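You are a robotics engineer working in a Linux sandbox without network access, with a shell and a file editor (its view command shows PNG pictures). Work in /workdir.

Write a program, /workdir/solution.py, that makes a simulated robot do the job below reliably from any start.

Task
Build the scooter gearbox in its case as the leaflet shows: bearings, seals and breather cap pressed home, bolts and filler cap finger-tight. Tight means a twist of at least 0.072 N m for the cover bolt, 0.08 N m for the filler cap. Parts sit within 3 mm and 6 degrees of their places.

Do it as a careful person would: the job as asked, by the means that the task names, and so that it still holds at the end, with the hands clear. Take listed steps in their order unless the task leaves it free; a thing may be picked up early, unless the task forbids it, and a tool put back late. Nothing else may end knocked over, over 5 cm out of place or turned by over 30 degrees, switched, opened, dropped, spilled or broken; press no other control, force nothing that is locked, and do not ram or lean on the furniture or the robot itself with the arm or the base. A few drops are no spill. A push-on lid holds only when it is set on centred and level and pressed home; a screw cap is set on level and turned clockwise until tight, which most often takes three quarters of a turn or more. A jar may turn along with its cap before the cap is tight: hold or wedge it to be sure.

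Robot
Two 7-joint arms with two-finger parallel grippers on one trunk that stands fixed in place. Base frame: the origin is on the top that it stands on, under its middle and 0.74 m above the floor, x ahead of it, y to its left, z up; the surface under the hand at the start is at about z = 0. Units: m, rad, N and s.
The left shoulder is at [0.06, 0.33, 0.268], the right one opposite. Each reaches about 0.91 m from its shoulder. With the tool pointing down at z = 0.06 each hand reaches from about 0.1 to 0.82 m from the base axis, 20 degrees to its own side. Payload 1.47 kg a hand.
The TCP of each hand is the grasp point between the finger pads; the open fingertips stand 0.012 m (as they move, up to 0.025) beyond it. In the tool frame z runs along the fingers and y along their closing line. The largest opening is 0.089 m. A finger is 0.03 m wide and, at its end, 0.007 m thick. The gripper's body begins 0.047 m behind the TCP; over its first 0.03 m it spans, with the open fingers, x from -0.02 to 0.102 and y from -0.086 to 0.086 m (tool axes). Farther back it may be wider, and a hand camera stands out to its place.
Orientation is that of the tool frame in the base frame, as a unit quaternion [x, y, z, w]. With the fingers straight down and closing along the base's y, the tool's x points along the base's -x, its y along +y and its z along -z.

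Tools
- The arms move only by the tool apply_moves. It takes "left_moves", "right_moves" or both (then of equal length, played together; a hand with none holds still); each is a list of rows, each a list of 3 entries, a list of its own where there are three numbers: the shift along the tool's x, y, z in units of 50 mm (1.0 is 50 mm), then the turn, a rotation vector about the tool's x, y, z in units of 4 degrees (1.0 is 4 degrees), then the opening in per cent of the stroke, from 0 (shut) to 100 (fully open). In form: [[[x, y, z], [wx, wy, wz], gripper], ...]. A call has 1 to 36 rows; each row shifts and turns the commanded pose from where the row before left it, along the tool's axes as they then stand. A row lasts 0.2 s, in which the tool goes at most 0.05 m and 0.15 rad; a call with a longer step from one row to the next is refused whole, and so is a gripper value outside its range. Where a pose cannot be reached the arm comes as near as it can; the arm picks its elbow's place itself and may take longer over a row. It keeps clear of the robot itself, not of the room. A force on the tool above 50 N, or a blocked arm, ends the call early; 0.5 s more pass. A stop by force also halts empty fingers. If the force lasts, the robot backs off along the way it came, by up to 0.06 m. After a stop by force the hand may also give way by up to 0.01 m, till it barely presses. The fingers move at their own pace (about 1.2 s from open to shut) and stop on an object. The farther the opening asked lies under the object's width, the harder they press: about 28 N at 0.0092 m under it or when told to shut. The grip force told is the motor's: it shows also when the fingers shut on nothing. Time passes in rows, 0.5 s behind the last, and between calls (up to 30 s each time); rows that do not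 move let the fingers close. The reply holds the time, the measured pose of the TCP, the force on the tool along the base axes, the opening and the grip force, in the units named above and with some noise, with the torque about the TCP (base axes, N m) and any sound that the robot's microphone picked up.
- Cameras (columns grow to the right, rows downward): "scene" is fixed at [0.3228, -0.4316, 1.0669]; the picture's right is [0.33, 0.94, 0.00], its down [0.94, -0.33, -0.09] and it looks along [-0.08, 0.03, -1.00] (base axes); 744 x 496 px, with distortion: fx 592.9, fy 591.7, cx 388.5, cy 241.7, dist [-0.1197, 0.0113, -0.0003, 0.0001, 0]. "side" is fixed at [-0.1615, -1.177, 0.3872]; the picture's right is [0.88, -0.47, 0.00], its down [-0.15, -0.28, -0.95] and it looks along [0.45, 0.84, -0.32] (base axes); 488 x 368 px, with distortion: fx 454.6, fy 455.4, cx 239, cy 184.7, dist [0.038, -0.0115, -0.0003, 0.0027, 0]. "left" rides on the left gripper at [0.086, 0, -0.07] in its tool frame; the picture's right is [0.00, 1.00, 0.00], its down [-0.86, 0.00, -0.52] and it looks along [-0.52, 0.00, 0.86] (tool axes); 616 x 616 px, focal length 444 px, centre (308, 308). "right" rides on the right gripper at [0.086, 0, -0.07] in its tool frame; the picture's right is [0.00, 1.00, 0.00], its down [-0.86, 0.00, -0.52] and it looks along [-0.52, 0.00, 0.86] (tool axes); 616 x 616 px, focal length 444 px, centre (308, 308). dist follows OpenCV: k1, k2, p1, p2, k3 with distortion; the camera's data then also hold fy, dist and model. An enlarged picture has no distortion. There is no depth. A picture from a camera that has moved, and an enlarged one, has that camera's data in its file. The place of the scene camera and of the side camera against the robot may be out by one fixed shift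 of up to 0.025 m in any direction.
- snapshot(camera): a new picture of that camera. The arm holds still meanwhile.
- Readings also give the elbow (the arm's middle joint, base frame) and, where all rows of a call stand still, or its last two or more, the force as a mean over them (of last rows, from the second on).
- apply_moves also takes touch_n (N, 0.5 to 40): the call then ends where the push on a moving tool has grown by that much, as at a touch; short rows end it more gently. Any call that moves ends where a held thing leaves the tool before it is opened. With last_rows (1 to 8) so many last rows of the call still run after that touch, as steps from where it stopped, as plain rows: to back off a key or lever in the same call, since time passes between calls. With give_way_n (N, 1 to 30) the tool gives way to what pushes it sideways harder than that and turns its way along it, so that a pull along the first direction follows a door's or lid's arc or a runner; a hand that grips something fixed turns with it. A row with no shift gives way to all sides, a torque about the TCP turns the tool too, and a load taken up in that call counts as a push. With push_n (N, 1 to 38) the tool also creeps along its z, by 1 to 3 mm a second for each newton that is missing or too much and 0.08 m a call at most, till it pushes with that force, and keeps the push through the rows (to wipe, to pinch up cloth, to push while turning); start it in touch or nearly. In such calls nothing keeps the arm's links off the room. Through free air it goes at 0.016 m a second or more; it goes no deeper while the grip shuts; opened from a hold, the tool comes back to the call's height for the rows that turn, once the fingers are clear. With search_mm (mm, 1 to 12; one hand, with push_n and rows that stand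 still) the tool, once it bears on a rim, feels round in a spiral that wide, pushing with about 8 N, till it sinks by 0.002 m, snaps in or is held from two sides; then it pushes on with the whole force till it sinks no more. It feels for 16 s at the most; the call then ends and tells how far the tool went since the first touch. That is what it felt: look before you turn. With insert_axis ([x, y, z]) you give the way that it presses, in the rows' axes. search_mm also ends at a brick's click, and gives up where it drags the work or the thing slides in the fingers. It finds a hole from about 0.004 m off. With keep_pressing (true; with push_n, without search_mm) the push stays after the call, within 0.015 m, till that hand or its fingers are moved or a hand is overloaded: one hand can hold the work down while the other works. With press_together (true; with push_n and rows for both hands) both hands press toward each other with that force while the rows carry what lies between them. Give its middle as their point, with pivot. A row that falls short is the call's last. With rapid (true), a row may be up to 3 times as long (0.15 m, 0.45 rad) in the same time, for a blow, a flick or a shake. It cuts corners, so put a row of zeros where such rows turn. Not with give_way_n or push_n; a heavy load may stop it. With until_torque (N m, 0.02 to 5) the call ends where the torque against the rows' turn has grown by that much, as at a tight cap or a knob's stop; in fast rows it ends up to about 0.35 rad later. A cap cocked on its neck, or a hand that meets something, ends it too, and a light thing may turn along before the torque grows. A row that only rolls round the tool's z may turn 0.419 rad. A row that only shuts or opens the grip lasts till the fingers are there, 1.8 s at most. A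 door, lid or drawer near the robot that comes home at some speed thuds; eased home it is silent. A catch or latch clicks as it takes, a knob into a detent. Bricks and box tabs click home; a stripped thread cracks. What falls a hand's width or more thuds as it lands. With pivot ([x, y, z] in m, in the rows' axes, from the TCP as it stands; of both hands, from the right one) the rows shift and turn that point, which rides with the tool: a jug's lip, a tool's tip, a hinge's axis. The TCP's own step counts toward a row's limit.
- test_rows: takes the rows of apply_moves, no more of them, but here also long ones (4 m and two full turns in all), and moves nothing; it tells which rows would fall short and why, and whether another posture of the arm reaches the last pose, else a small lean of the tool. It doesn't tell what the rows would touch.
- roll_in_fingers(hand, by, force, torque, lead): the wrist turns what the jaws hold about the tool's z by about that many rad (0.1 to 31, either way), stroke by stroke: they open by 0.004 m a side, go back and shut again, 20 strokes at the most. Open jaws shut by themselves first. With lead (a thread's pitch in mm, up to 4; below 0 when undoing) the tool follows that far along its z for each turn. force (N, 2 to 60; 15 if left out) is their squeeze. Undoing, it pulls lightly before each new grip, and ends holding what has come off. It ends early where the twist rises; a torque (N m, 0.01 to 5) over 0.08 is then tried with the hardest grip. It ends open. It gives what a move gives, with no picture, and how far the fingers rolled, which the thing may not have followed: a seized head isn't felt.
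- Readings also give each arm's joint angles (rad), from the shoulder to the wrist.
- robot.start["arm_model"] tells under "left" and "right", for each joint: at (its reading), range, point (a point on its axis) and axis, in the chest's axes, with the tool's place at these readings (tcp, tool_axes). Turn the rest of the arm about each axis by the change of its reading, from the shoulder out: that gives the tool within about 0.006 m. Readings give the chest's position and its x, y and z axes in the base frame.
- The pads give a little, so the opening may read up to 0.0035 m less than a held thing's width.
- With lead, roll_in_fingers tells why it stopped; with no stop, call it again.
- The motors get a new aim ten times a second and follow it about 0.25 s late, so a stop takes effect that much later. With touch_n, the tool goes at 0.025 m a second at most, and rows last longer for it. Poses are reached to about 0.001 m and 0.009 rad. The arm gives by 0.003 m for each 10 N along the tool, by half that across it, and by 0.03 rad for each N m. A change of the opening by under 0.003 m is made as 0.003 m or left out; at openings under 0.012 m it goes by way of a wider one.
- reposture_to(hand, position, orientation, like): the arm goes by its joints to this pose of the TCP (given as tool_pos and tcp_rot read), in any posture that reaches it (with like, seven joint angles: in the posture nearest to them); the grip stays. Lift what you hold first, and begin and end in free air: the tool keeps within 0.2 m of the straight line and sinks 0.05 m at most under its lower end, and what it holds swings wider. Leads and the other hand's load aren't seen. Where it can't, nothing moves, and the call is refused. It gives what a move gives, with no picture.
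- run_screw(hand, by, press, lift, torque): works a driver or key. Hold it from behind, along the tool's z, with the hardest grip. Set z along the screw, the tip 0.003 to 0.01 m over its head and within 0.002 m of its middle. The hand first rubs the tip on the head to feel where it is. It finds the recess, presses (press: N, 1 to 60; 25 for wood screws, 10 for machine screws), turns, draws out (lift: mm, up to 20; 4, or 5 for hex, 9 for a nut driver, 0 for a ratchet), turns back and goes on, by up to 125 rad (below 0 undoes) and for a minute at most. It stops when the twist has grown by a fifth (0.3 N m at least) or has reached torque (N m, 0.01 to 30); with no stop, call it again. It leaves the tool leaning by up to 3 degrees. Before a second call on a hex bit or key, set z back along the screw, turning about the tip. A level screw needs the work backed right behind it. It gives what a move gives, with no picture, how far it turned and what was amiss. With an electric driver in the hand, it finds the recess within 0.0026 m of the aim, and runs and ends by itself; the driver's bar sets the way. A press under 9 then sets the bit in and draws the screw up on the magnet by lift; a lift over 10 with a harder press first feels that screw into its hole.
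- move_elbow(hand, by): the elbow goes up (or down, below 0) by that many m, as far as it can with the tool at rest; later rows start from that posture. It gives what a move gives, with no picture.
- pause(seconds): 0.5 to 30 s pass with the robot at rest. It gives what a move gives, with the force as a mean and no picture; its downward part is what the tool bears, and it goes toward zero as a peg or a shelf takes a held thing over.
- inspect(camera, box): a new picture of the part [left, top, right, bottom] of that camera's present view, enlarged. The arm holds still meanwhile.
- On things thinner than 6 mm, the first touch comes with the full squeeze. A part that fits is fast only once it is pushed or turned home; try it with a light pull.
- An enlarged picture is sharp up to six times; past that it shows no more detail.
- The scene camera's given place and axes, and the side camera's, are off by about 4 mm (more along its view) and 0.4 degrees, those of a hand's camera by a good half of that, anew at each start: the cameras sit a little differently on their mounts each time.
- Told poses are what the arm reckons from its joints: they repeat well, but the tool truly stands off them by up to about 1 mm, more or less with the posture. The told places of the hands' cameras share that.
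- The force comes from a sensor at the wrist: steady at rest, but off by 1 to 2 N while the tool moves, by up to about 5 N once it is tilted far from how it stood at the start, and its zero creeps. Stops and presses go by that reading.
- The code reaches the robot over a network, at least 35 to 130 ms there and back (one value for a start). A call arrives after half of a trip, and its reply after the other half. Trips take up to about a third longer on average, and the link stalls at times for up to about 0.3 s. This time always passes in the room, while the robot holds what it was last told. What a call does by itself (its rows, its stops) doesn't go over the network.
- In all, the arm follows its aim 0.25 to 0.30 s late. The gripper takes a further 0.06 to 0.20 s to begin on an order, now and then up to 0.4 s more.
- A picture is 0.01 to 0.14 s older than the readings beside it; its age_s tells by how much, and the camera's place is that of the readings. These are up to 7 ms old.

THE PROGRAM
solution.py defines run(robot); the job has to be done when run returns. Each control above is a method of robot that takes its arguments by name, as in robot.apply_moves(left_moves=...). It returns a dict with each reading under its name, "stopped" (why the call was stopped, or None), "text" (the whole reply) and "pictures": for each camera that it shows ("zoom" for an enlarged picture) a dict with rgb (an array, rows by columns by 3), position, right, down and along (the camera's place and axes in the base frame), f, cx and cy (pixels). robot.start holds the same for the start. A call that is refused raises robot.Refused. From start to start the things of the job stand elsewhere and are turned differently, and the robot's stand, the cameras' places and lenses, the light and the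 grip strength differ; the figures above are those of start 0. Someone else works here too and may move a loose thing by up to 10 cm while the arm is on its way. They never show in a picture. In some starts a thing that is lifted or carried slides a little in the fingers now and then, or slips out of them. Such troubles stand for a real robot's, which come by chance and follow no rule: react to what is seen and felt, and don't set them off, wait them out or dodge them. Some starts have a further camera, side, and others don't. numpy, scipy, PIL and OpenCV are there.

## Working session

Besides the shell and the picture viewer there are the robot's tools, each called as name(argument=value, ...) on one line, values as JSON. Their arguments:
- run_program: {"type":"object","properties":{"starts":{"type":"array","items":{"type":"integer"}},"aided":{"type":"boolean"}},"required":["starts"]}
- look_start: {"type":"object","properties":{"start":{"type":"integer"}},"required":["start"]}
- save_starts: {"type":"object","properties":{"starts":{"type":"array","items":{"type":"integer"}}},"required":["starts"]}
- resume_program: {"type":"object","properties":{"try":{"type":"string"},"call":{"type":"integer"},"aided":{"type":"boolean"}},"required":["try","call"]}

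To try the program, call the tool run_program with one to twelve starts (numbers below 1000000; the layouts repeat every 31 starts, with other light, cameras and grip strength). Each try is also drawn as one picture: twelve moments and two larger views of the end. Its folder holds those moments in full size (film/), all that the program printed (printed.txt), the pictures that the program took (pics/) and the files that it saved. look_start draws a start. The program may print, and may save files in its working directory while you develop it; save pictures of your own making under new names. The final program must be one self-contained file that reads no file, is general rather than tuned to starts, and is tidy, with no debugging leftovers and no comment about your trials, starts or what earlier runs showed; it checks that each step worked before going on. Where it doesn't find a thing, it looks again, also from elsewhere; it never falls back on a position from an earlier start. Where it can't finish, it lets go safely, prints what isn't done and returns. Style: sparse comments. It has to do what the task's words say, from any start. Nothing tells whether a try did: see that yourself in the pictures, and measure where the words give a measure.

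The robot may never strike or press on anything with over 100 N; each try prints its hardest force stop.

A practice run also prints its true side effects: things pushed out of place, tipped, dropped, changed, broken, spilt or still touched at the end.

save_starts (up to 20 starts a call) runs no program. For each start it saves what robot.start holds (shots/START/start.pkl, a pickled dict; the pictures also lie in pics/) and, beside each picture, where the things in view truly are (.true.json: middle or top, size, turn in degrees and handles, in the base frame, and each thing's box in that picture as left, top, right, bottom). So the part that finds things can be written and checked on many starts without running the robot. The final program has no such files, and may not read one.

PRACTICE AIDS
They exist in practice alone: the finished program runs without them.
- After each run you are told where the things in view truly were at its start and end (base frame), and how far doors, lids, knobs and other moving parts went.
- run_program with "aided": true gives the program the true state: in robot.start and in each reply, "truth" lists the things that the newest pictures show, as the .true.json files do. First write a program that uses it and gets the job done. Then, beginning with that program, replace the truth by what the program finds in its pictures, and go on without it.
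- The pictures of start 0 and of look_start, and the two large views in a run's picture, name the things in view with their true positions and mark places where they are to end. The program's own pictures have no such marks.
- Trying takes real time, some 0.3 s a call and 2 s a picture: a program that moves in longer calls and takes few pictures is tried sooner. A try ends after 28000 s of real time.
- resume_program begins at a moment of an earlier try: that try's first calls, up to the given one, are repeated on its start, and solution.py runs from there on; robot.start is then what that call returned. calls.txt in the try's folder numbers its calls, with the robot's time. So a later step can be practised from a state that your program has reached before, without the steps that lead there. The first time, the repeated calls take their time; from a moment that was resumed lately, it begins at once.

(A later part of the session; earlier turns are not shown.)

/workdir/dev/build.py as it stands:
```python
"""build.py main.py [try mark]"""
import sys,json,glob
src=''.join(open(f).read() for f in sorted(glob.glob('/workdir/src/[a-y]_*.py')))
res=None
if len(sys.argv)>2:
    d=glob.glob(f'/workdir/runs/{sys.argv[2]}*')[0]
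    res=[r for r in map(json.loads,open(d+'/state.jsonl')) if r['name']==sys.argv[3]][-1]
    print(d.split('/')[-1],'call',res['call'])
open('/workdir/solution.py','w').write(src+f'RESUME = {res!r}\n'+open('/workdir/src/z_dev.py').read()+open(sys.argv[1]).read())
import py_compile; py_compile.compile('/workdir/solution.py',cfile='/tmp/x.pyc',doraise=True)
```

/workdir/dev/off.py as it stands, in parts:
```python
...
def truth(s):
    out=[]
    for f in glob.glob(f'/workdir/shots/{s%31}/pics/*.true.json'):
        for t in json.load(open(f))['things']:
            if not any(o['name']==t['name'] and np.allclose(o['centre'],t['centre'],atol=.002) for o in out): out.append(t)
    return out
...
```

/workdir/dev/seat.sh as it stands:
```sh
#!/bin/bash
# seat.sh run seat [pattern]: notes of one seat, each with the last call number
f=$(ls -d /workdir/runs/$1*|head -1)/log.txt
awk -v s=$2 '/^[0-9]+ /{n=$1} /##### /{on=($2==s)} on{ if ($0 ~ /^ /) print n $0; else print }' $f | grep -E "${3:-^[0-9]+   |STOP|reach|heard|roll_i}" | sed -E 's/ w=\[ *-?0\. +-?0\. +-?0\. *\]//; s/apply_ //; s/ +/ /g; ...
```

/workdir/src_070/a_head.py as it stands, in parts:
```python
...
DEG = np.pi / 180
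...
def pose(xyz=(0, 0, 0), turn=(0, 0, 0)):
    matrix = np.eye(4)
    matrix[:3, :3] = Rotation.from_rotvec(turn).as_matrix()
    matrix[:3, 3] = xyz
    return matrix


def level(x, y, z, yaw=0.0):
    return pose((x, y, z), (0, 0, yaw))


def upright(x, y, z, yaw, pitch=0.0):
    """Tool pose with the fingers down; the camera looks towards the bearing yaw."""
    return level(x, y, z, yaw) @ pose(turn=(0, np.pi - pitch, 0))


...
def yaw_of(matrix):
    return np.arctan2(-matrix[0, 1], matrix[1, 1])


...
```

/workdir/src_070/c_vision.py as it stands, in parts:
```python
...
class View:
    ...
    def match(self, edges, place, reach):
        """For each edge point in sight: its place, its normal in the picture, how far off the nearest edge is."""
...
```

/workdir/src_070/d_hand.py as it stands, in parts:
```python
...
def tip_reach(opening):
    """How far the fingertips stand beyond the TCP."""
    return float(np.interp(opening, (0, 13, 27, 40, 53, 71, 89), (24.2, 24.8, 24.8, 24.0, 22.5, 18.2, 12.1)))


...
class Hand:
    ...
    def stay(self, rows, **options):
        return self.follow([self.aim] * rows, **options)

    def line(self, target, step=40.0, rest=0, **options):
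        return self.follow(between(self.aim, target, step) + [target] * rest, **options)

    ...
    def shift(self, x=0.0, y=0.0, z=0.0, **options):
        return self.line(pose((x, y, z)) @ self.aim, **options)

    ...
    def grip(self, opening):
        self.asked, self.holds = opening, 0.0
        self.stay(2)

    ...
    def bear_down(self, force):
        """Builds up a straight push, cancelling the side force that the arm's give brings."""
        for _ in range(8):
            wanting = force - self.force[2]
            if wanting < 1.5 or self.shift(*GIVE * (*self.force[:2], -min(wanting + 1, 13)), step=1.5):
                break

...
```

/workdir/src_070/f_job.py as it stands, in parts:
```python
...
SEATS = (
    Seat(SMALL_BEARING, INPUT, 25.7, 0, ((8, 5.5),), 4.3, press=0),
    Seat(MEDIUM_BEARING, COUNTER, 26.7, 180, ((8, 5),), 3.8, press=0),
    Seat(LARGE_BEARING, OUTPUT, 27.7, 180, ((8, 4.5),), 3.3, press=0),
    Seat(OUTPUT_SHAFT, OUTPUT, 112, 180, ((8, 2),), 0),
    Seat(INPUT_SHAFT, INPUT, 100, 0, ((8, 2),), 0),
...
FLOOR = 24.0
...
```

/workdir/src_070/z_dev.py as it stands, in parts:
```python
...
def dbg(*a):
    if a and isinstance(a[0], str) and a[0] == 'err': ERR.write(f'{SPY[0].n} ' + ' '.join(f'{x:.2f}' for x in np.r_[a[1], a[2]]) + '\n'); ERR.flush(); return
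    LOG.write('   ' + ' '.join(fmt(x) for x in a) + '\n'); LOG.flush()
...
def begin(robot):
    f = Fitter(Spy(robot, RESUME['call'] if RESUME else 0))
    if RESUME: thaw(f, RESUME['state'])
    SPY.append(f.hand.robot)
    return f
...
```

resume_program(try="061_start816", call=128, aided=true)

```text
start 816: the program crashed; ended at 379 s after 129 calls; force stops 0; side effects: none; picture: runs/071_start816/film.png
truly, at the start (base frame, m): input shaft middle [0.432, -0.319, 0.047], turned -90.0 degrees; countershaft middle [0.432, -0.404, 0.032], turned -90.0 degrees; output shaft middle [0.432, -0.489, 0.052], turned -90.0 degrees; final gear middle [0.249, -0.618, 0.011], turned -102.0 degrees; thrust washer middle [0.355, -0.595, 0.015], turned -118.0 degrees; hollow dowel middle [0.151, -0.611, 0.009], turned -85.0 degrees; hollow dowel middle [0.189, -0.729, 0.009], turned -82.0 degrees; case gasket middle [0.39, -0.154, 0.013], turned -93.0 degrees; gearbox cover middle [0.211, -0.196, 0.009], turned -79.0 degrees; small ball bearing middle [0.065, -0.482, 0.005], turned -94.0 degrees; medium ball bearing middle [0.093, -0.587, 0.006], turned -112.0 degrees; large ball bearing middle [0.016, -0.626, 0.006], turned -94.0 degrees; cover bolt middle [0.417, -0.64, 0.018], turned -76.0 degrees; cover bolt middle [0.426, -0.675, 0.018], turned -76.0 degrees; cover bolt middle [0.435, -0.71, 0.018], turned -76.0 degrees; cover bolt middle [0.444, -0.745, 0.018], turned -76.0 degrees
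truly, at the end (base frame, m): input shaft middle [0.432, -0.319, 0.047], turned -90.0 degrees; countershaft middle [0.432, -0.404, 0.032], turned -90.0 degrees; output shaft middle [0.432, -0.489, 0.052], turned -90.0 degrees; final gear middle [0.249, -0.618, 0.011], turned -102.0 degrees; thrust washer middle [0.355, -0.595, 0.015], turned -118.0 degrees; hollow dowel middle [0.151, -0.611, 0.009], turned -85.0 degrees; hollow dowel middle [0.189, -0.729, 0.009], turned -82.0 degrees; case gasket middle [0.39, -0.154, 0.013], turned -93.0 degrees; gearbox cover middle [0.211, -0.196, 0.009], turned -79.0 degrees; small ball bearing middle [0.24, -0.373, 0.021], turned 62.0 degrees; medium ball bearing middle [0.093, -0.587, 0.006], turned -112.0 degrees; large ball bearing middle [0.016, -0.626, 0.006], turned -94.0 degrees; cover bolt middle [0.417, -0.64, 0.018], turned -76.0 degrees; cover bolt middle [0.426, -0.675, 0.018], turned -76.0 degrees; cover bolt middle [0.435, -0.71, 0.018], turned -76.0 degrees; cover bolt middle [0.444, -0.745, 0.018], turned -76.0 degrees
The small bearing is down in its seat, but was not heard to snap in.
Traceback (most recent call last):
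  File "solution.py", line 2136, in run
    mark(f, 's1')
    ~~~~^^^^^^^^^
  File "solution.py", line 2070, in mark
    with open('state.jsonl', 'a') as o: o.write(json.dumps(dict(name=name, call=f.hand.robot.n, state=freeze(f))) + '\n')
                                                                                                      ~~~~~~^^^
  File "solution.py", line 2053, in freeze
    return base64.b64encode(zlib.compress(pickle.dumps(d, 2))).decode()
                                          ~~~~~~~~~~~~^^^^^^
AttributeError: Can't get local object 'run.<locals>.find'
```

```bash
cd /workdir; cut -c1-230 runs/071_start816/log.txt | head -120
```

```text
53 apply_ r1 d=[ 0.   0.  -7.4] w=[0. 0. 0.] g=43.6 -> t=221 p=[ 240.1 -373.4  102.6] yaw=-89.8 tilt=[0. 0.] F=[-0.2 -0.4 -0.1] T=[ 0.06 -0.02 -0.01] o=43.9/0
54 apply_ r2 d=[ 0.9 -0.2  0. ] w=[0. 0. 0.] g=43.6 -> t=222 p=[ 239.7 -372.7  102.6] yaw=-89.8 tilt=[0. 0.] F=[-0.1 -0.1 -0.1] T=[0.01 0.   0.  ] o=43.9/0
55 snapsh
   locate [-0.16 -0.48  0.17] 0.02 0.65
56 inspec box=[228, 228, 388, 388]
   revisit [0.16 0.05 0.07] [0.03 0.  ] 0.99 1.00
   found [ 239.97 -372.98   20.91] 0.03
57 apply_ r2 d=[-0.5 -0.1  7.8] w=[0. 0. 0.] g=43.6 -> t=224 p=[ 239.8 -372.6   94.8] yaw=-89.8 tilt=[0. 0.] F=[-0.1 -0.1  0.1] T=[ 0.01 -0.02 -0.01] o=43.9/0
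58 apply_ r2 d=[0. 0. 0.] w=[0. 0. 0.] g=0.0 -> t=225 p=[ 239.8 -372.6   94.8] yaw=-89.8 tilt=[0. 0.] F=[-0.2 -0.2  0.1] T=[ 0.02 -0.02  0.  ] o=0.0/22
59 apply_ r3 d=[-0.  -0.2 25.4] w=[0. 0. 0.] g=0.0 touch_n=4 -> t=227 p=[ 239.2 -373.    69.7] yaw=-89.8 tilt=[0. 0.] F=[-0.2 -0.4  0. ] T=[ 0.06 -0.02  0.  ] o=0.0/22
60 apply_ r15 d=[ 0.  0. 22.] w=[0. 0. 0.] g=0.0 touch_n=4 -> t=230 p=[ 239.8 -373.2   50.4] yaw=-89.8 tilt=[0. 0.] F=[-0.2  0.1  0.4] T=[-0.01 -0.05  0.  ] o=0.0/22 STOP stopped in row 15 (right hand): touch
   touch 0.36
61 apply_ r3 d=[ 0.  -0.   3.9] w=[0. 0. 0.] g=0.0 -> t=232 p=[ 240.  -373.2   50.4] yaw=-89.8 tilt=[-0.   0.2] F=[-1.8  3.3 14.6] T=[-0.02  0.02  0.  ] o=0.0/22
   press 0.36 [-1.8  3.3 14.6] False
62 apply_ r3 d=[ 0.5 -0.3  3.9] w=[0. 0. 0.] g=0.0 -> t=233 p=[ 240.1 -373.1   50.4] yaw=-89.9 tilt=[-0.2 -0. ] F=[-6.2  0.3 30.2] T=[0.02 0.05 0.04] o=0.0/22
   press 0.36 [-6.2  0.3 30.2] False
63 apply_ r2 d=[ 0.  -0.9  2.6] w=[0. 0. 0.] g=0.0 -> t=234 p=[ 240.1 -373.1   50.4] yaw=-89.9 tilt=[-0.2 -0. ] F=[-5.7  1.2 37.1] T=[0.02 0.06 0.03] o=0.0/22
   press 0.36 [-5.7  1.2 37.1] False
64 apply_ r4 d=[ -0.6   1.4 -10.4] w=[0. 0. 0.] g=0.0 -> t=235 p=[ 240.1 -373.1   50.5] yaw=-89.9 tilt=[0. 0.] F=[ 0.  -0.1 -0.3] T=[ 0.01 -0.01  0.  ] o=0.0/23
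65 apply_ r3 d=[  0.   0. -10.] w=[0. 0. 0.] g=0.0 -> t=236 p=[ 239.6 -373.1   60.1] yaw=-89.9 tilt=[-0.   0.2] F=[-0.1  0.  -0.5] T=[0.01 0.   0.  ] o=0.0/23
66 apply_ r2 d=[0. 0. 0.] w=[0. 0. 0.] g=36.6 -> t=238 p=[ 239.6 -373.1   60.1] yaw=-89.9 tilt=[0. 0.] F=[-0.4 -0.2 -0.6] T=[ 0.   -0.03 -0.02] o=36.4/0
67 apply_ r2 d=[-7.8 -0.3 -4.1] w=[  0. -14.   0.] g=36.6 touch_n=5 -> t=239 p=[ 239.9 -379.7   64.4] yaw=-90.2 tilt=[ -0.2 -13.7] F=[-0.3  0.1 -0.2] T=[-0.03 -0.03  0.  ] o=36.7/0
68 apply_ r6 d=[ 3.3  0.  13.3] w=[0. 0. 0.] g=36.6 touch_n=5 -> t=241 p=[ 239.6 -379.7   51.3] yaw=-90.0 tilt=[ -0.2 -13.7] F=[-0.1  0.1  0.7] T=[ 0.03 -0.01  0.01] o=36.7/0
69 apply_ r2 d=[0.6 0.  2.4] w=[0. 0. 0.] g=36.6 touch_n=2 -> t=242 p=[ 239.6 -379.7   51.3] yaw=-90.2 tilt=[ -0.2 -13.7] F=[-0.2 -0.2  0.2] T=[0.03 0.   0.  ] o=36.7/0 STOP stopped in row 2 (right hand): touch
70 apply_ r1 d=[0.2 0.  1. ] w=[0. 0. 0.] g=36.6 -> t=242 p=[ 239.6 -379.7   51.3] yaw=-90.2 tilt=[ -0.2 -13.7] F=[-0.5 -0.4  2.7] T=[ 0.05 -0.03 -0.01] o=36.7/0
71 apply_ r2 d=[0. 0. 0.] w=[0. 0. 0.] g=28.6 -> t=246 p=[ 239.8 -379.8   53.4] yaw=-90.0 tilt=[ -0.1 -13.6] F=[-0.1 -0.1 -0.1] T=[ 0.01 -0.03  0.  ] o=28.1/0 STOP stopped in row 2 (right hand): the held thing left the tool; the c
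   grip 28.10 [-0.03  0.88  2.08] [-0.1 -0.1 -0.1] 0.30
72 apply_ r2 d=[0. 0. 0.] w=[0. 0. 0.] g=36.6 -> t=247 p=[ 239.9 -379.7   52.9] yaw=-90.0 tilt=[ -0.1 -13.6] F=[ 0.3  0.  -0.2] T=[-0.01  0.05 -0.01] o=36.0/0
73 apply_ r1 d=[ -2.8   0.  -11.3] w=[0. 0. 0.] g=36.6 touch_n=5 -> t=248 p=[ 239.9 -379.8   64.6] yaw=-90.0 tilt=[  0.  -13.5] F=[-0.2  0.1 -0.2] T=[-0.03 -0.02  0.  ] o=36.4/0
74 apply_ r6 d=[ 3.3  0.  13.3] w=[0. 0. 0.] g=36.6 touch_n=5 -> t=250 p=[ 240.2 -379.6   51.4] yaw=-90.0 tilt=[  0.  -13.5] F=[ 0.6 -1.1  3.6] T=[ 0.09  0.04 -0.04] o=36.0/0
75 apply_ r2 d=[0.6 0.  2.4] w=[0. 0. 0.] g=36.6 touch_n=2 -> t=251 p=[ 240.1 -379.5   51.4] yaw=-90.0 tilt=[ -0.1 -13.6] F=[ 0.  -0.1  0.8] T=[ 0.02  0.06 -0.01] o=36.0/0 STOP stopped in row 2 (right hand): touch
76 apply_ r1 d=[0.2 0.  1. ] w=[0. 0. 0.] g=36.6 -> t=252 p=[ 240.2 -379.5   51.4] yaw=-90.0 tilt=[  0.  -13.5] F=[-0.2 -0.5  3.8] T=[ 0.03  0.03 -0.01] o=36.0/0
77 apply_ r2 d=[0. 0. 0.] w=[0. 0. 0.] g=29.6 -> t=253 p=[ 240.1 -379.3   51.8] yaw=-89.9 tilt=[  0.  -13.5] F=[-1.   0.3  4.9] T=[0.04 0.04 0.02] o=29.9/9
   grip 29.90 [0.27 1.38 0.48] [-1.   0.3  4.9] 8.70
78 inspec box=[220, 269, 393, 442]
   ref [12.22 -0.28 23.75] [ 1.99  0.43 22.77] [ 1.95  1.2  22.8 ] [-43.43   0.37] 0.69
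79 apply_ r9 d=[ -2.9   0.  -11.6] w=[0. 0. 0.] g=29.6 touch_n=6 -> t=255 p=[ 240.1 -379.7   62.6] yaw=-89.9 tilt=[ -0.1 -13.5] F=[ 0.  -0.3 -0.2] T=[0.04 0.01 0.  ] o=29.5/0
80 apply_ r2 d=[0. 0. 0.] w=[0. 0. 0.] g=36.6 -> t=257 p=[ 240.1 -379.7   62.6] yaw=-89.9 tilt=[ -0.2 -13.5] F=[-0.2 -0.3 -0.1] T=[ 0.05 -0.02  0.  ] o=36.7/0
81 apply_ r1 d=[-1.5 -0.3 -2.1] w=[-0.2 -0.4  0. ] g=36.6 touch_n=5 -> t=258 p=[ 239.6 -380.8   64.5] yaw=-89.8 tilt=[  0.2 -13.8] F=[-0.4 -0.2 -0.1] T=[ 0.03 -0.04  0.01] o=36.7/0
82 apply_ r6 d=[ 3.3  0.  13.3] w=[0. 0. 0.] g=36.6 touch_n=5 -> t=259 p=[ 239.6 -380.8   51.3] yaw=-89.9 tilt=[  0.  -13.8] F=[ 0.7 -0.6  1.6] T=[0.01 0.01 0.  ] o=36.4/0
83 apply_ r2 d=[0.6 0.  2.4] w=[0. 0. 0.] g=36.6 touch_n=2 -> t=260 p=[ 239.4 -380.8   51.3] yaw=-89.9 tilt=[  0.  -13.8] F=[-0.2 -0.4  0.5] T=[0.06 0.03 0.  ] o=36.7/0 STOP stopped in row 2 (right hand): touch
84 apply_ r1 d=[0.2 0.  1. ] w=[0. 0. 0.] g=36.6 -> t=261 p=[ 239.5 -380.8   51.3] yaw=-89.9 tilt=[  0.  -13.8] F=[ 0.  -0.7  3.2] T=[0.03 0.08 0.01] o=36.7/0
85 apply_ r2 d=[0. 0. 0.] w=[0. 0. 0.] g=30.0 -> t=262 p=[ 239.7 -380.5   51.8] yaw=-89.8 tilt=[  0.1 -13.8] F=[-0.3  0.2  4.7] T=[ 0.04  0.   -0.01] o=29.9/7
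   grip 29.90 [-0.13  0.18  0.48] [-0.3  0.2  4.7] 7.30
86 inspec box=[220, 265, 395, 440]
   ref [13.49  0.11 23.41] [ 3.25  0.3  22.46] [ 3.24  1.09 22.48] [-43.65   0.56] 0.70
87 apply_ r9 d=[ -2.9   0.  -11.6] w=[0. 0. 0.] g=30.0 touch_n=6 -> t=265 p=[ 239.7 -380.5   62.7] yaw=-89.9 tilt=[  0.  -13.8] F=[ 0.2 -0.2  0. ] T=[ 0.03  0.04 -0.01] o=31.0/0
88 apply_ r2 d=[0. 0. 0.] w=[0. 0. 0.] g=36.6 -> t=266 p=[ 239.7 -380.5   62.7] yaw=-89.9 tilt=[  0.  -13.8] F=[ 0.1 -0.2  0. ] T=[ 0.03  0.02 -0.01] o=36.7/0
89 apply_ r1 d=[-0.7  0.1 -2.2] w=[-0.  -0.  -0.1] g=36.6 touch_n=5 -> t=267 p=[ 239.9 -380.4   64.9] yaw=-89.9 tilt=[  0.  -13.8] F=[-0.3  0.2 -0.1] T=[-0.04 -0.04  0.01] o=36.7/0
90 apply_ r6 d=[ 3.3  0.  13.3] w=[0. 0. 0.] g=36.6 touch_n=5 -> t=269 p=[ 240.1 -380.3   51.3] yaw=-89.8 tilt=[  0.  -13.8] F=[-0.5 -0.5  0.4] T=[ 0.08 -0.03  0.01] o=36.7/0 STOP stopped in row 6 (right hand): touch
91 apply_ r2 d=[0.6 0.  2.4] w=[0. 0. 0.] g=36.6 touch_n=2 -> t=270 p=[ 240.1 -380.3   51.3] yaw=-89.9 tilt=[  0.  -13.8] F=[-0.1 -0.4  0. ] T=[0.05 0.01 0.  ] o=36.7/0 STOP stopped in row 2 (right hand): touch
92 apply_ r1 d=[0.2 0.  1. ] w=[0. 0. 0.] g=36.6 -> t=271 p=[ 240.2 -380.3   51.3] yaw=-89.9 tilt=[  0.  -13.8] F=[-0.5 -0.9  3.2] T=[ 0.09 -0.01  0.01] o=36.7/0
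93 apply_ r2 d=[0. 0. 0.] w=[0. 0. 0.] g=30.4 -> t=272 p=[ 240.2 -380.    52. ] yaw=-89.9 tilt=[  0.1 -13.8] F=[-0.6 -0.1  5.3] T=[ 0.07  0.01 -0.01] o=29.5/6
   grip 29.50 [0.37 0.68 0.68] [-0.6 -0.1  5.3] 6.40
94 inspec box=[219, 266, 393, 440]
   ref [13.06 -0.41 23.72] [ 2.85  1.64 22.8 ] [ 2.84  1.91 22.8 ] [-43.63   0.12] 0.68
95 apply_ r9 d=[ -2.9   0.  -11.6] w=[0. 0. 0.] g=30.4 touch_n=6 -> t=275 p=[ 239.8 -380.    61.7] yaw=-89.9 tilt=[ -0.1 -13.8] F=[-0.6 -0.3  0.1] T=[ 0.05 -0.07  0.02] o=31.0/0
96 apply_ r2 d=[0. 0. 0.] w=[0. 0. 0.] g=36.6 -> t=276 p=[ 239.8 -380.    62.8] yaw=-89.9 tilt=[ -0.1 -13.8] F=[-0.2 -0.5 -0.1] T=[ 0.06 -0.02  0.  ] o=36.7/0
97 apply_ r1 d=[-1.5  0.  -3.1] w=[-0.1 -0.1 -0. ] g=36.6 touch_n=5 -> t=277 p=[ 240.5 -380.9   65.7] yaw=-89.9 tilt=[  0.1 -13.8] F=[-0.3  0.2  0.1] T=[-0.03 -0.04  0.01] o=36.7/0
98 apply_ r6 d=[ 3.3  0.  13.3] w=[0. 0. 0.] g=36.6 touch_n=5 -> t=279 p=[ 240.1 -380.9   51.8] yaw=-89.8 tilt=[ -0.1 -13.8] F=[-0.2  0.   0.4] T=[ 0.01 -0.02  0.01] o=36.7/0
99 apply_ r2 d=[0.6 0.  2.4] w=[0. 0. 0.] g=36.6 touch_n=2 -> t=280 p=[ 240.3 -380.8   51.3] yaw=-89.8 tilt=[  0.1 -13.8] F=[-0.1  0.   0.9] T=[ 0.04 -0.01  0.  ] o=36.7/0 STOP stopped in row 2 (right hand): touch
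100 apply_ r1 d=[0.2 0.  1. ] w=[0. 0. 0.] g=36.6 -> t=280 p=[ 240.4 -380.8   51.3] yaw=-89.8 tilt=[  0.1 -13.8] F=[-0.3 -0.5  3.7] T=[ 0.05  0.   -0.01] o=36.7/0
101 apply_ r2 d=[0. 0. 0.] w=[0. 0. 0.] g=29.6 -> t=282 p=[ 240.2 -380.6   51.7] yaw=-89.8 tilt=[ -0.1 -13.8] F=[-1.1 -0.2  4.2] T=[ 0.04 -0.01  0.01] o=30.2/1
   grip 30.20 [0.37 0.08 0.38] [-1.1 -0.2  4.2] 1.00
102 apply_ r2 d=[0. 0. 0.] w=[0. 0. 0.] g=36.6 -> t=284 p=[ 240.1 -380.6   51.7] yaw=-89.8 tilt=[  0.1 -13.8] F=[ 0.  -0.1 -0.1] T=[ 0.01 -0.01  0.  ] o=36.4/0
103 apply_ r1 d=[ -3.6   0.  -14.3] w=[0. 0. 0.] g=36.6 touch_n=5 -> t=285 p=[ 239.8 -380.6   65.1] yaw=-89.8 tilt=[  0.  -13.7] F=[-0.1 -0.1 -0.4] T=[-0.01 -0.02  0.  ] o=36.4/0
104 apply_ r6 d=[ 3.3  0.  13.3] w=[0. 0. 0.] g=36.6 touch_n=5 -> t=286 p=[ 239.7 -380.5   51.5] yaw=-89.8 tilt=[  0.1 -13.8] F=[ 0.  -0.3  0.1] T=[ 0.05 -0.01  0.  ] o=36.4/0
105 apply_ r2 d=[0.6 0.  2.4] w=[0. 0. 0.] g=36.6 touch_n=2 -> t=288 p=[ 239.8 -380.4   51.5] yaw=-89.8 tilt=[  0.1 -13.8] F=[-0.1 -0.2  0.7] T=[ 0.09 -0.01  0.  ] o=36.4/0 STOP stopped in row 2 (right hand): touch
106 apply_ r1 d=[0.2 0.  1. ] w=[0. 0. 0.] g=36.6 -> t=288 p=[ 239.8 -380.4   51.5] yaw=-89.8 tilt=[  0.1 -13.8] F=[-0.3 -0.7  3.3] T=[ 0.06 -0.01  0.01] o=36.4/0
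107 apply_ r2 d=[0. 0. 0.] w=[0. 0. 0.] g=30.0 -> t=290 p=[ 239.6 -380.2   51.9] yaw=-89.8 tilt=[  0.1 -13.8] F=[-1.   0.1  4.5] T=[0.11 0.06 0.  ] o=30.2/0
   grip 30.20 [-0.23  0.48  0.58] [-1.   0.1  4.5] 0.40
108 apply_ r2 d=[0. 0. 0.] w=[0. 0. 0.] g=36.6 -> t=291 p=[ 239.5 -380.2   51.9] yaw=-89.8 tilt=[  0.  -13.8] F=[-0.1 -0.3 -0.2] T=[0.03 0.   0.  ] o=36.4/0
109 apply_ r1 d=[ -3.5   0.  -14.1] w=[0. 0. 0.] g=36.6 touch_n=5 -> t=292 p=[ 240.2 -381.1   64.7] yaw=-90.0 tilt=[  0.1 -13.8] F=[ 0.2 -0.1  0. ] T=[ 0.01  0.04 -0.01] o=36.4/0
110 apply_ r6 d=[ 3.3  0.  13.3] w=[0. 0. 0.] g=36.6 touch_n=5 -> t=294 p=[ 240.  -380.8   51.4] yaw=-89.8 tilt=[  0.1 -13.8] F=[ 0.8 -0.6  1.1] T=[ 0.09  0.04 -0.01] o=36.4/0
111 apply_ r2 d=[0.6 0.  2.4] w=[0. 0. 0.] g=36.6 touch_n=2 -> t=295 p=[ 239.7 -380.8   51.4] yaw=-89.8 tilt=[  0.  -13.8] F=[ 0.  -0.4  0.5] T=[0.07 0.04 0.  ] o=36.4/0 STOP stopped in row 2 (right hand): touch
112 apply_ r1 d=[0.2 0.  1. ] w=[0. 0. 0.] g=36.6 -> t=296 p=[ 239.8 -380.8   51.4] yaw=-89.8 tilt=[  0.  -13.8] F=[-0.2 -0.9  3.3] T=[0.06 0.04 0.02] o=36.7/0
113 apply_ r2 d=[0. 0. 0.] w=[0. 0. 0.] g=30.4 -> t=297 p=[ 239.9 -380.5   51.8] yaw=-89.8 tilt=[  0.1 -13.8] F=[-0.6 -0.3  4.4] T=[0.05 0.02 0.01] o=30.2/1
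   grip 30.20 [0.07 0.18 0.48] [-0.6 -0.3  4.4] 0.90
114 apply_ r2 d=[0. 0. 0.] w=[0. 0. 0.] g=36.6 -> t=299 p=[ 239.9 -380.5   51.8] yaw=-89.8 tilt=[  0.1 -13.8] F=[-0.1 -0.3  0.3] T=[0.05 0.   0.  ] o=36.4/0
115 apply_ r1 d=[ -3.5   0.  -14.2] w=[0. 0. 0.] g=36.6 touch_n=5 -> t=300 p=[ 240.  -380.4   64.8] yaw=-89.8 tilt=[  0.1 -13.8] F=[ 0.2 -0.4 -0.2] T=[ 0.05  0.04 -0.02] o=36.4/0
116 apply_ r6 d=[ 3.3  0.  13.3] w=[0. 0. 0.] g=36.6 touch_n=5 -> t=302 p=[ 239.8 -380.4   51.4] yaw=-89.8 tilt=[  0.1 -13.8] F=[-0.3 -0.6  0. ] T=[ 0.09 -0.03  0.01] o=36.4/0
117 apply_ r2 d=[0.6 0.  2.4] w=[0. 0. 0.] g=36.6 touch_n=2 -> t=303 p=[ 240.  -380.3   51.4] yaw=-89.8 tilt=[  0.1 -13.8] F=[-0.1 -0.4  0.3] T=[ 0.07 -0.01  0.01] o=36.4/0 STOP stopped in row 2 (right hand): touch
118 apply_ r1 d=[0.2 0.  1. ] w=[0. 0. 0.] g=36.6 -> t=304 p=[ 240.  -380.3   51.4] yaw=-89.8 tilt=[  0.1 -13.8] F=[-0.6 -0.8  3.4] T=[ 0.08 -0.04  0.01] o=36.4/0
119 apply_ r2 d=[0. 0. 0.] w=[0. 0. 0.] g=29.6 -> t=305 p=[ 240.1 -380.1   51.8] yaw=-89.8 tilt=[ -0.1 -13.6] F=[-0.5 -0.4  4.2] T=[0.07 0.01 0.01] o=30.2/2
   grip 30.20 [0.27 0.58 0.48] [-0.5 -0.4  4.2] 1.70
120 apply_ r2 d=[0. 0. 0.] w=[0. 0. 0.] g=36.6 -> t=307 p=[ 240.1 -380.1   51.8] yaw=-89.8 tilt=[  0.  -13.7] F=[ 0.  -0.6  0. ] T=[0.09 0.01 0.  ] o=36.7/0
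121 apply_ r1 d=[ -3.5   0.  -14.2] w=[0. 0. 0.] g=36.6 touch_n=5 -> t=308 p=[ 239.6 -380.3   64.8] yaw=-90.0 tilt=[  0.  -13.7] F=[-0.1 -0.3 -0.4] T=[ 0.02 -0.01  0.01] o=36.7/0
122 apply_ r6 d=[ 3.3  0.  13.3] w=[0. 0. 0.] g=36.6 touch_n=5 -> t=310 p=[ 240.1 -380.3   51.4] yaw=-90.0 tilt=[  0.2 -13.7] F=[-0.6 -1.1  3.1] T=[ 0.17 -0.11  0.  ] o=37.1/0
123 apply_ r2 d=[0.6 0.  2.4] w=[0. 0. 0.] g=36.6 touch_n=2 -> t=311 p=[ 240.  -380.3   51.4] yaw=-90.0 tilt=[  0.  -13.7] F=[-0.5 -0.7  0.8] T=[ 0.1  -0.01  0.01] o=36.7/0 STOP stopped in row 2 (right hand): touch
124 apply_ r1 d=[0.2 0.  1. ] w=[0. 0. 0.] g=36.6 -> t=312 p=[ 240.  -380.3   51.4] yaw=-89.8 tilt=[  0.  -13.7] F=[-0.9 -0.6  3.9] T=[ 0.05 -0.06  0.07] o=36.7/0
125 apply_ r2 d=[0. 0. 0.] w=[0. 0. 0.] g=30.0 -> t=313 p=[ 240.2 -379.9   51.8] yaw=-89.8 tilt=[  0.1 -13.8] F=[-0.2 -0.2  4.8] T=[ 0.13  0.15 -0.01] o=30.2/1
   grip 30.20 [0.37 0.78 0.48] [-0.2 -0.2  4.8] 0.60
126 apply_ r2 d=[0. 0. 0.] w=[0. 0. 0.] g=36.6 -> t=315 p=[ 240.  -379.9   51.8] yaw=-89.8 tilt=[  0.1 -13.8] F=[ 0.1 -0.2 -0.1] T=[0.02 0.01 0.  ] o=36.4/0
127 apply_ r1 d=[ -3.5   0.  -14.2] w=[0. 0. 0.] g=36.6 touch_n=5 -> t=316 p=[ 240.5 -380.7   64.8] yaw=-90.0 tilt=[  0.1 -13.8] F=[-0.1 -0.6 -0.3] T=[0.06 0.   0.  ] o=36.4/0
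128 apply_ r6 d=[ 3.3  0.  13.3] w=[0. 0. 0.] g=36.6 touch_n=5 -> t=318 p=[ 240.2 -380.2   51.6] yaw=-89.8 tilt=[  0.1 -13.8] F=[ 0.4 -0.8  0.6] T=[0.06 0.07 0.  ] o=36.4/0
129 apply_ r2 d=[0.6 0.  2.4] w=[0. 0. 0.] g=36.6 touch_n=2 -> t=319 p=[ 240.2 -380.1   51.6] yaw=-89.8 tilt=[  0.1 -13.8] F=[ 0.  -0.5  0.4] T=[0.09 0.03 0.  ] o=36.4/0 STOP stopped in row 2 (right hand): touch
130 apply_ r1 d=[0.2 0.  1. ] w=[0. 0. 0.] g=36.6 -> t=320 p=[ 240.2 -380.1   51.5] yaw=-89.8 tilt=[  0.1 -13.8] F=[ 0.1 -0.6  3.5] T=[0.07 0.07 0.  ] o=36.4/0
131 apply_ r2 d=[0. 0. 0.] w=[0. 0. 0.] g=30.4 -> t=321 p=[ 239.9 -379.8   51.9] yaw=-89.8 tilt=[  0.  -13.7] F=[0.1 0.  4.3] T=[0.08 0.08 0.  ] o=30.2/1
   grip 30.20 [0.07 0.88 0.58] [0.1 0.  4.3] 0.60
132 apply_ r2 d=[0. 0. 0.] w=[0. 0. 0.] g=36.6 -> t=323 p=[ 239.9 -379.8   51.9] yaw=-90.0 tilt=[  0.1 -13.8] F=[ 0.3 -0.3  0.3] T=[ 0.05  0.04 -0.01] o=36.4/0
133 apply_ r1 d=[ -3.5   0.  -14. ] w=[0. 0. 0.] g=36.6 touch_n=5 -> t=324 p=[ 240.1 -380.3   64.5] yaw=-89.8 tilt=[  0.1 -13.8] F=[ 0.2 -0.1 -0.1] T=[0.01 0.03 0.  ] o=36.4/0
134 apply_ r6 d=[ 3.3  0.  13.3] w=[0. 0. 0.] g=36.6 touch_n=5 -> t=326 p=[ 240.2 -379.9   51.6] yaw=-90.0 tilt=[  0.  -13.7] F=[-0.3 -0.2  0.1] T=[ 0.03 -0.02  0.02] o=36.4/0 STOP stopped in row 6 (right hand): touch
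135 apply_ r2 d=[0.6 0.  2.4] w=[0. 0. 0.] g=36.6 touch_n=2 -> t=327 p=[ 240.4 -379.9   51.7] yaw=-90.0 tilt=[  0.  -13.7] F=[-0.4 -0.1  0.7] T=[ 0.02 -0.05  0.02] o=36.4/0 STOP stopped in row 2 (right hand): touch
136 apply_ r1 d=[0.2 0.  1. ] w=[0. 0. 0.] g=36.6 -> t=328 p=[ 240.4 -379.9   51.6] yaw=-90.0 tilt=[  0.2 -13.7] F=[-0.9 -0.6  3.1] T=[ 0.1  -0.13  0.01] o=36.4/0
137 apply_ r2 d=[0. 0. 0.] w=[0. 0. 0.] g=29.6 -> t=329 p=[ 239.9 -379.8   51.9] yaw=-89.8 tilt=[  0.  -13.5] F=[-1.  -0.6  4.5] T=[ 0.08 -0.02  0.03] o=29.9/7
   grip 29.90 [0.07 0.88 0.58] [-1.  -0.6  4.5] 7.00
138 inspec box=[220, 267, 394, 441]
   ref [12.73 -0.06 23.72] [ 2.6   0.02 22.75] [ 2.4   1.29 22.98] [-43.57   0.27] 0.69
139 apply_ r9 d=[ -2.9   0.  -11.6] w=[0. 0. 0.] g=29.6 touch_n=6 -> t=332 p=[ 240.8 -379.7   62.4] yaw=-89.9 tilt=[ -0.1 -13.7] F=[ 0.3 -0.5 -0.1] T=[ 0.06  0.04 -0.01] o=29.9/0
140 apply_ r2 d=[0. 0. 0.] w=[0. 0. 0.] g=36.6 -> t=333 p=[ 240.8 -379.8   62.4] yaw=-89.9 tilt=[ -0.1 -13.7] F=[ 0.1 -0.6  0. ] T=[ 0.08  0.02 -0.01] o=36.7/0
141 apply_ r1 d=[-1.6 -1.  -2.3] w=[-0.2 -0.2  0. ] g=36.6 touch_n=5 -> t=334 p=[ 239.4 -380.8   65.4] yaw=-89.7 tilt=[  0.3 -14.1] F=[-0.2 -0.4  0.3] T=[ 0.05 -0.03  0.  ] o=36.7/0
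142 apply_ r6 d=[ 3.3  0.  13.3] w=[0. 0. 0.] g=36.6 touch_n=5 -> t=336 p=[ 239.6 -381.2   51.6] yaw=-89.9 tilt=[  0.1 -14.1] F=[-0.2 -0.4  0.3] T=[ 0.08 -0.03  0.01] o=36.7/0
143 apply_ r2 d=[0.6 0.  2.4] w=[0. 0. 0.] g=36.6 touch_n=2 -> t=336 p=[ 239.6 -381.2   51.6] yaw=-89.9 tilt=[  0.1 -14.1] F=[ 0.1 -0.8  0.4] T=[0.1  0.02 0.  ] o=36.7/0 STOP stopped in row 2 (right hand): touch
144 apply_ r1 d=[0.2 0.  1. ] w=[0. 0. 0.] g=36.6 -> t=337 p=[ 239.6 -381.2   51.5] yaw=-89.7 tilt=[  0.1 -14.1] F=[ 0.  -1.5  3. ] T=[0.13 0.04 0.03] o=36.7/0
145 apply_ r2 d=[0. 0. 0.] w=[0. 0. 0.] g=30.0 -> t=338 p=[ 239.8 -381.    51.9] yaw=-89.8 tilt=[  0. -14.] F=[-0.6 -0.7  5.2] T=[0.13 0.   0.01] o=30.2/2
   grip 30.20 [-0.03 -0.32  0.58] [-0.6 -0.7  5.2] 1.70
146 apply_ r2 d=[0. 0. 0.] w=[0. 0. 0.] g=36.6 -> t=340 p=[ 239.5 -380.9   52.2] yaw=-89.8 tilt=[  0. -14.] F=[-0.2 -0.6 -0.4] T=[ 0.07 -0.03  0.01] o=37.1/0
147 apply_ r1 d=[ -3.5   0.  -14. ] w=[0. 0. 0.] g=36.6 touch_n=5 -> t=341 p=[ 239.2 -380.6   64.9] yaw=-89.7 tilt=[  0.1 -14.1] F=[-0.2 -0.2 -0.3] T=[ 0.02 -0.03  0.01] o=37.1/0
148 apply_ r6 d=[ 3.3  0.  13.3] w=[0. 0. 0.] g=36.6 touch_n=5 -> t=343 p=[ 239.5 -380.5   51.3] yaw=-89.8 tilt=[  0. -14.] F=[ 0.5 -0.6  1.8] T=[0.01 0.04 0.01] o=36.7/0
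149 apply_ r2 d=[0.6 0.  2.4] w=[0. 0. 0.] g=36.6 touch_n=2 -> t=344 p=[ 239.4 -380.4   51.3] yaw=-89.8 tilt=[  0. -14.] F=[ 0.3 -0.3  0.7] T=[0.02 0.03 0.01] o=36.7/0 STOP stopped in row 2 (right hand): touch
```

```bash
cd /workdir && ls runs/071_start816 | head -30; python - <<'EOF'
import cv2, numpy as np
ims=[cv2.resize(cv2.imread(f'/workdir/runs/071_start816/fit_{n:04d}.jpg'),(500,500)) for n in (56,78,86)]
cv2.imwrite('/tmp/b.jpg',np.hstack(ims))
EOF
grep RESULT runs/06[2-8]_start816/log.txt | cut -c1-220; grep -c . runs/071_start816/truth.jsonl; python - <<'EOF'
import json
for l in open('/workdir/runs/071_start816/truth.jsonl'):
    d=json.loads(l); print(d['n'],[t for t in d['t'] if 'small' in t[0]])
EOF
```

```text
calls.txt
err.txt
film
film.png
fit_0055.jpg
fit_0056.jpg
fit_0078.jpg
fit_0086.jpg
fit_0094.jpg
fit_0138.jpg
fit_0158.jpg
fit_0166.jpg
fit_0174.jpg
fit_0179.jpg
fits.jsonl
log.txt
pics
printed.txt
solution.py
state.jsonl
truth.jsonl
runs/067_start816/log.txt:   RESULT 12 14 0 False [-0.33  0.42  0.23] 0.00 [-0.33 -0.08  1.63] [ 0.4 -0.1 -0.1] 20.8 | None None 0.00 20.4
runs/067_start816/log.txt:   RESULT 12 14 29 False [-0.23  0.12  0.23] 29.20 [-0.13  0.52  1.63] [-0.4 -0.6 -0.3] 0.0 | None None 29.20 0.0
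runs/067_start816/log.txt:   RESULT 20 14 0 False [-0.12  0.2   1.8 ] 0.00 [1.28 1.3  2.1 ] [1.4 0.7 4.6] 22.7 | None None 0.00 22.2
runs/067_start816/log.txt:   RESULT 20 14 29 False [-0.12  0.5   2.1 ] 29.50 [0.48 1.   1.6 ] [0.6 0.3 3.7] 0.1 | None None 29.50 0.0
runs/067_start816/log.txt:   RESULT 20 16 0 False [-0.03  0.98  0.81] 0.00 [-0.23  1.08  0.01] [0.  0.1 0.2] 22.4 | None None 0.00 22.8
runs/067_start816/log.txt:   RESULT 28 15 0 True [-0.22  0.16  8.73] 0.00 [-0.22  0.26  7.53] [0. 0. 0.] 22.1 | None None 0.00 22.2
runs/068_start816/log.txt:   RESULT 12 14 31.40 False [-0.14  0.32  0.13] 31.30 [0.26 0.62 0.53] [0.6 0.  3.4] 0.0 | 31.30 0.0
runs/068_start816/log.txt:   RESULT 12 14 30.90 False [-0.64  0.62  0.43] 31.00 [0.06 0.92 0.73] [-0.2 -0.1  3.9] 0.0 | 31.00 0.1
runs/068_start816/log.txt:   RESULT 12 14 30.30 False [-0.54  0.22  0.33] 29.90 [-0.34  0.42  0.63] [-0.6  0.1  4.4] 5.4 | 30.20 4.3
runs/068_start816/log.txt:   RESULT 15 15 31.20 False [-0.24  0.47  0.06] 31.30 [-0.14  0.57  0.36] [ 0.  -0.5  3.3] 0.1 | 31.70 0.0
runs/068_start816/log.txt:   RESULT 15 15 30.50 False [-0.14  0.37  0.06] 31.00 [-0.14  0.87  0.56] [-0.3 -0.2  0. ] 0.1 | 31.00 0.0
runs/068_start816/log.txt:   RESULT 15 17 31 False [-0.05  1.5  -0.46] 30.20 [ 0.05  1.7  -0.06] [-0.4 -0.4  4.5] 4.2 | 30.20 3.7
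runs/068_start816/log.txt:   RESULT 15 17 30 False [ 0.05  1.9  -0.46] 30.20 [-0.05  2.3  -0.06] [-0.9  0.8  4.9] 5.3 | 28.10 0.0
runs/068_start816/log.txt:   RESULT 15 16 28 False [ 0.06  0.23 -0.2 ] 28.10 [0.26 0.43 2.2 ] [-0.2 -0.1 -0.1] 0.0 | 28.10 0.0
runs/068_start816/log.txt:   RESULT 18 18 30.50 False [ 1.06 -0.43 -0.26] 31.70 [ 0.76 -0.23 -0.46] [-1.  -0.9  3.6] 2.2 | 31.00 0.1
runs/068_start816/log.txt:   RESULT 18 18 28 False [ 0.46 -0.03 -0.36] 29.20 [ 0.86 -0.23  0.84] [0.8 0.  1.6] 0.0 | 29.20 0.1
9
78 [['small ball bearing', [0.24, -0.373, 0.021], 60.0, 180, [0.016, 0.026]]]
86 [['small ball bearing', [0.24, -0.373, 0.021], 59.0, 180, [0.016, 0.026]]]
94 [['small ball bearing', [0.24, -0.373, 0.021], 59.0, 180, [0.016, 0.026]]]
138 [['small ball bearing', [0.24, -0.373, 0.021], 60.0, 180, [0.016, 0.026]]]
158 [['small ball bearing', [0.24, -0.373, 0.021], 61.0, 180, [0.016, 0.026]]]
166 [['small ball bearing', [0.24, -0.373, 0.021], 61.0, 180, [0.016, 0.026]]]
174 [['small ball bearing', [0.24, -0.373, 0.021], 61.0, 180, [0.016, 0.026]]]
179 [['small ball bearing', [0.24, -0.373, 0.021], 62.0, 180, [0.016, 0.026]]]
180 [['small ball bearing', [0.24, -0.373, 0.021], 62.0, 180, [0.016, 0.026]]]
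```

View /tmp/b.jpg

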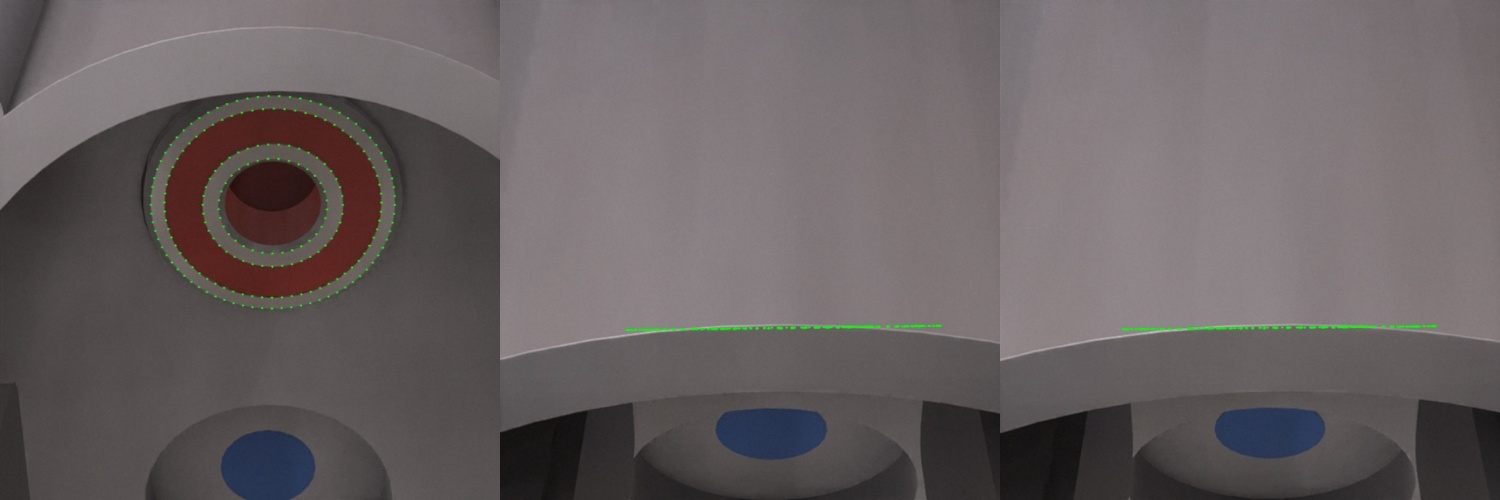

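```bash
cd /workdir && python - <<'EOF'
import glob,re,collections
import numpy as np
res=collections.defaultdict(list)
for f in sorted(glob.glob('runs/05[0-9]_*/log.txt')):
    seat=None;fed=None
    for l in open(f):
        m=re.match(r'\s+##### (\d+)',l)
        if m: seat=int(m[1])
        m=re.match(r'\s+fed (\S+) \[(.*)\]',l)
        if m: fed=(float(m[1]),float(m[2].split()[2]))
        m=re.match(r'\s+touch (\S+)',l)
        if m and fed: res[seat].append((float(m[1]),*fed))
for s in sorted(k for k in res if k is not None):
    a=np.array(res[s]); print(s,len(a),'touch',np.percentile(a[:,0],[0,5,50,95,100]).round(1),'fed',np.percentile(a[:,1],[0,5,50,95,100]).round(1),'F',np.percentile(a[:,2],[0,50,100]).round(1))
EOF
W=190 bash dev/seat.sh 053_start769 0 | tail -32
```

```text
0 24 touch [0.1 1.1 1.6 2.  7.6] fed [3.2 3.7 4.2 4.7 4.9] F [-0.3  0.2  7.1]
1 19 touch [1.  1.2 1.5 1.9 2.2] fed [3.1 3.2 3.7 4.1 4.2] F [-0.4  0.3  2.7]
2 21 touch [0.  0.8 1.4 1.7 2.1] fed [2.4 2.6 3.1 3.7 3.7] F [-0.4  0.1  2.8]
8 19 touch [3.  3.2 3.8 5.3 5.6] fed [2.9 3.  3.5 5.2 5.5] F [11.7 13.9 17. ]
9 20 touch [2.7 2.8 4.4 5.8 5.9] fed [2.7 3.  4.  5.3 5.5] F [ 8.9 14.  17.1]
16 18 touch [1.4 1.5 1.9 2.2 2.3] fed [0.9 1.3 1.6 3.8 7.6] F [-0.1  1.5  8. ]
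17 18 touch [0.5 1.  1.8 2.1 2.2] fed [1.1 1.2 1.5 3.3 3.5] F [-0.2  1.   9.3]
18 17 touch [0.4 0.9 1.4 1.6 2. ] fed [1.  1.  1.2 1.6 1.6] F [0.1 1.5 7.9]
52 ##### 0 small bearing
52 found [75.8 -548.05 5. ] 0.00
52 usual 15 0.00
59 look small bearing [-1.93 2.1 0.03] 0.03 0.13 0.97
62 grip 32.10 [0.04 0.25 0.15] [-0.1 0.3 0.8]
63 ref [-0.19 0.21 19.17] [-0.15 0.02 19.17] [-0.07 0.02 19.08] [0.06 0.02] 1.00 1.00
64 carry [31. 31. 31. 73. 78. 78. 78. 78. 78. 78. 78. 78. 78.] -6.61
66 hold [-0.15 0.02 19.17] [-0.02 0. 0.03] -0.01 [0.03 0.06] 0.88
67 locate [0.11 -0.44 0.35] 0.03 0.65
69 hold [-0.14 0.02 19.17] [-0.03 0. 0.04] -0.00 [0.07 0.02] 0.94
70 locate [0.15 -0.74 0.19] 0.05 0.63
71 lined [-0.16 0.64 0.39]
73 lined [-0.36 0.14 0.99]
78 fed 4.39 [-0.2 -0.5 0.1]
82 r11 d=[0.2 -0.1 16. ] w=[0. -0.1 0. ] g=0.0 touch_n=4 -> t=130 p=[240.5 -373.2 51.8] yaw=-89.7 tilt=[0.1 0.2] F=[0.1 0.4 1.3] T=[0.01 0.01 0. ] o=0.0/22 STOP row 11: touch
82 touch 1.56
83 press 1.26 [-2.8 1. 15.2] False
84 r3 d=[0.1 -0.4 3.9] g=0.0 -> t=132 p=[240.6 -373.1 50.5] yaw=-89.8 tilt=[-0. 0.2] F=[-4.5 4.2 28.4] T=[-0.01 0.11 -0.03] o=0.0/22 || heard: snap
84 press 0.26 [-4.5 4.2 28.4] True
88 sight small bearing [-0. 0.3 -0.1] [-0.04 -0.08] 0.92
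```

```bash
cd /workdir && cat > dev/pull5.py <<'EOF'
def run(robot):
    f = begin(robot); hand = f.hand
    hand.aim = hand.pose; hand.asked = 0; hand.holds = 0
    seat = SEATS[0]; home = level(240.0, -373.0, 26)
    yaw = yaw_of(hand.pose)
    for pitch, side in ((0, 0), (-5, -14), (-10, -14), (-14, -10), (-14, -14), (-14, -17), (-20, -12), (-20, -15), (-25, -14), (-30, -14), (-36, -14), (5, 14), (14, 10), (14, 14)):
        tool = upright(*home[:2, 3], FLOOR, yaw, pitch * DEG) @ pose((-side, 0, -tip_reach(32)))
        hand.grip(37)
        s = hand.line(pose((0, 0, 8)) @ tool, step=15, rest=1, touch_n=4)
        for asked in (31, 30.3, 29.8, 29.3, 28.5, 27):
            hand.grip(36)
            hand.line(pose((0, 0, -3)) @ tool, step=1.5, touch_n=2)
            hand.bear_down(3)
            b = hand.xyz - tool[:3, 3]
            hand.grip(asked); hand.stay(1)
            a = (pitch, side, asked, bool(s), b, hand.opening, hand.grip_force, hand.xyz - tool[:3, 3])
            if hand.grip_force < 2:
                dbg('RESULT', *a); hand.shift(z=3); continue
            hand.shift(z=7, step=1.5)
            a += ('|', hand.opening, hand.grip_force)
            hand.stay(10)
            dbg('RESULT', *a, '|', hand.opening, hand.grip_force)
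            hand.shift(z=-3, step=3)
        hand.grip(37)
        hand.shift(z=10)
EOF
python dev/build.py dev/pull5.py 066_start816 s0
```

```text
066_start816 call 52
```

resume_program(try="061_start816", call=128)

```text
start 816: the program ran to its end; ended at 956 s after 697 calls; force stops 0; side effects: none; picture: runs/072_start816/film.png
truly, at the start (base frame, m): input shaft middle [0.432, -0.319, 0.047], turned -90.0 degrees; countershaft middle [0.432, -0.404, 0.032], turned -90.0 degrees; output shaft middle [0.432, -0.489, 0.052], turned -90.0 degrees; final gear middle [0.249, -0.618, 0.011], turned -102.0 degrees; thrust washer middle [0.355, -0.595, 0.015], turned -118.0 degrees; hollow dowel middle [0.151, -0.611, 0.009], turned -85.0 degrees; hollow dowel middle [0.189, -0.729, 0.009], turned -82.0 degrees; case gasket middle [0.39, -0.154, 0.013], turned -93.0 degrees; gearbox cover middle [0.211, -0.196, 0.009], turned -79.0 degrees; small ball bearing middle [0.065, -0.482, 0.005], turned -94.0 degrees; medium ball bearing middle [0.093, -0.587, 0.006], turned -112.0 degrees; large ball bearing middle [0.016, -0.626, 0.006], turned -94.0 degrees; cover bolt middle [0.417, -0.64, 0.018], turned -76.0 degrees; cover bolt middle [0.426, -0.675, 0.018], turned -76.0 degrees; cover bolt middle [0.435, -0.71, 0.018], turned -76.0 degrees; cover bolt middle [0.444, -0.745, 0.018], turned -76.0 degrees
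truly, at the end (base frame, m): input shaft middle [0.432, -0.319, 0.047], turned -90.0 degrees; countershaft middle [0.432, -0.404, 0.032], turned -90.0 degrees; output shaft middle [0.432, -0.489, 0.052], turned -90.0 degrees; final gear middle [0.249, -0.618, 0.011], turned -102.0 degrees; thrust washer middle [0.355, -0.595, 0.015], turned -118.0 degrees; hollow dowel middle [0.151, -0.611, 0.009], turned -85.0 degrees; hollow dowel middle [0.189, -0.729, 0.009], turned -82.0 degrees; case gasket middle [0.39, -0.154, 0.013], turned -93.0 degrees; gearbox cover middle [0.211, -0.196, 0.009], turned -79.0 degrees; small ball bearing middle [0.24, -0.373, 0.021], turned 63.0 degrees; medium ball bearing middle [0.093, -0.587, 0.006], turned -112.0 degrees; large ball bearing middle [0.016, -0.626, 0.006], turned -94.0 degrees; cover bolt middle [0.417, -0.64, 0.018], turned -76.0 degrees; cover bolt middle [0.426, -0.675, 0.018], turned -76.0 degrees; cover bolt middle [0.435, -0.71, 0.018], turned -76.0 degrees; cover bolt middle [0.444, -0.745, 0.018], turned -76.0 degrees
```

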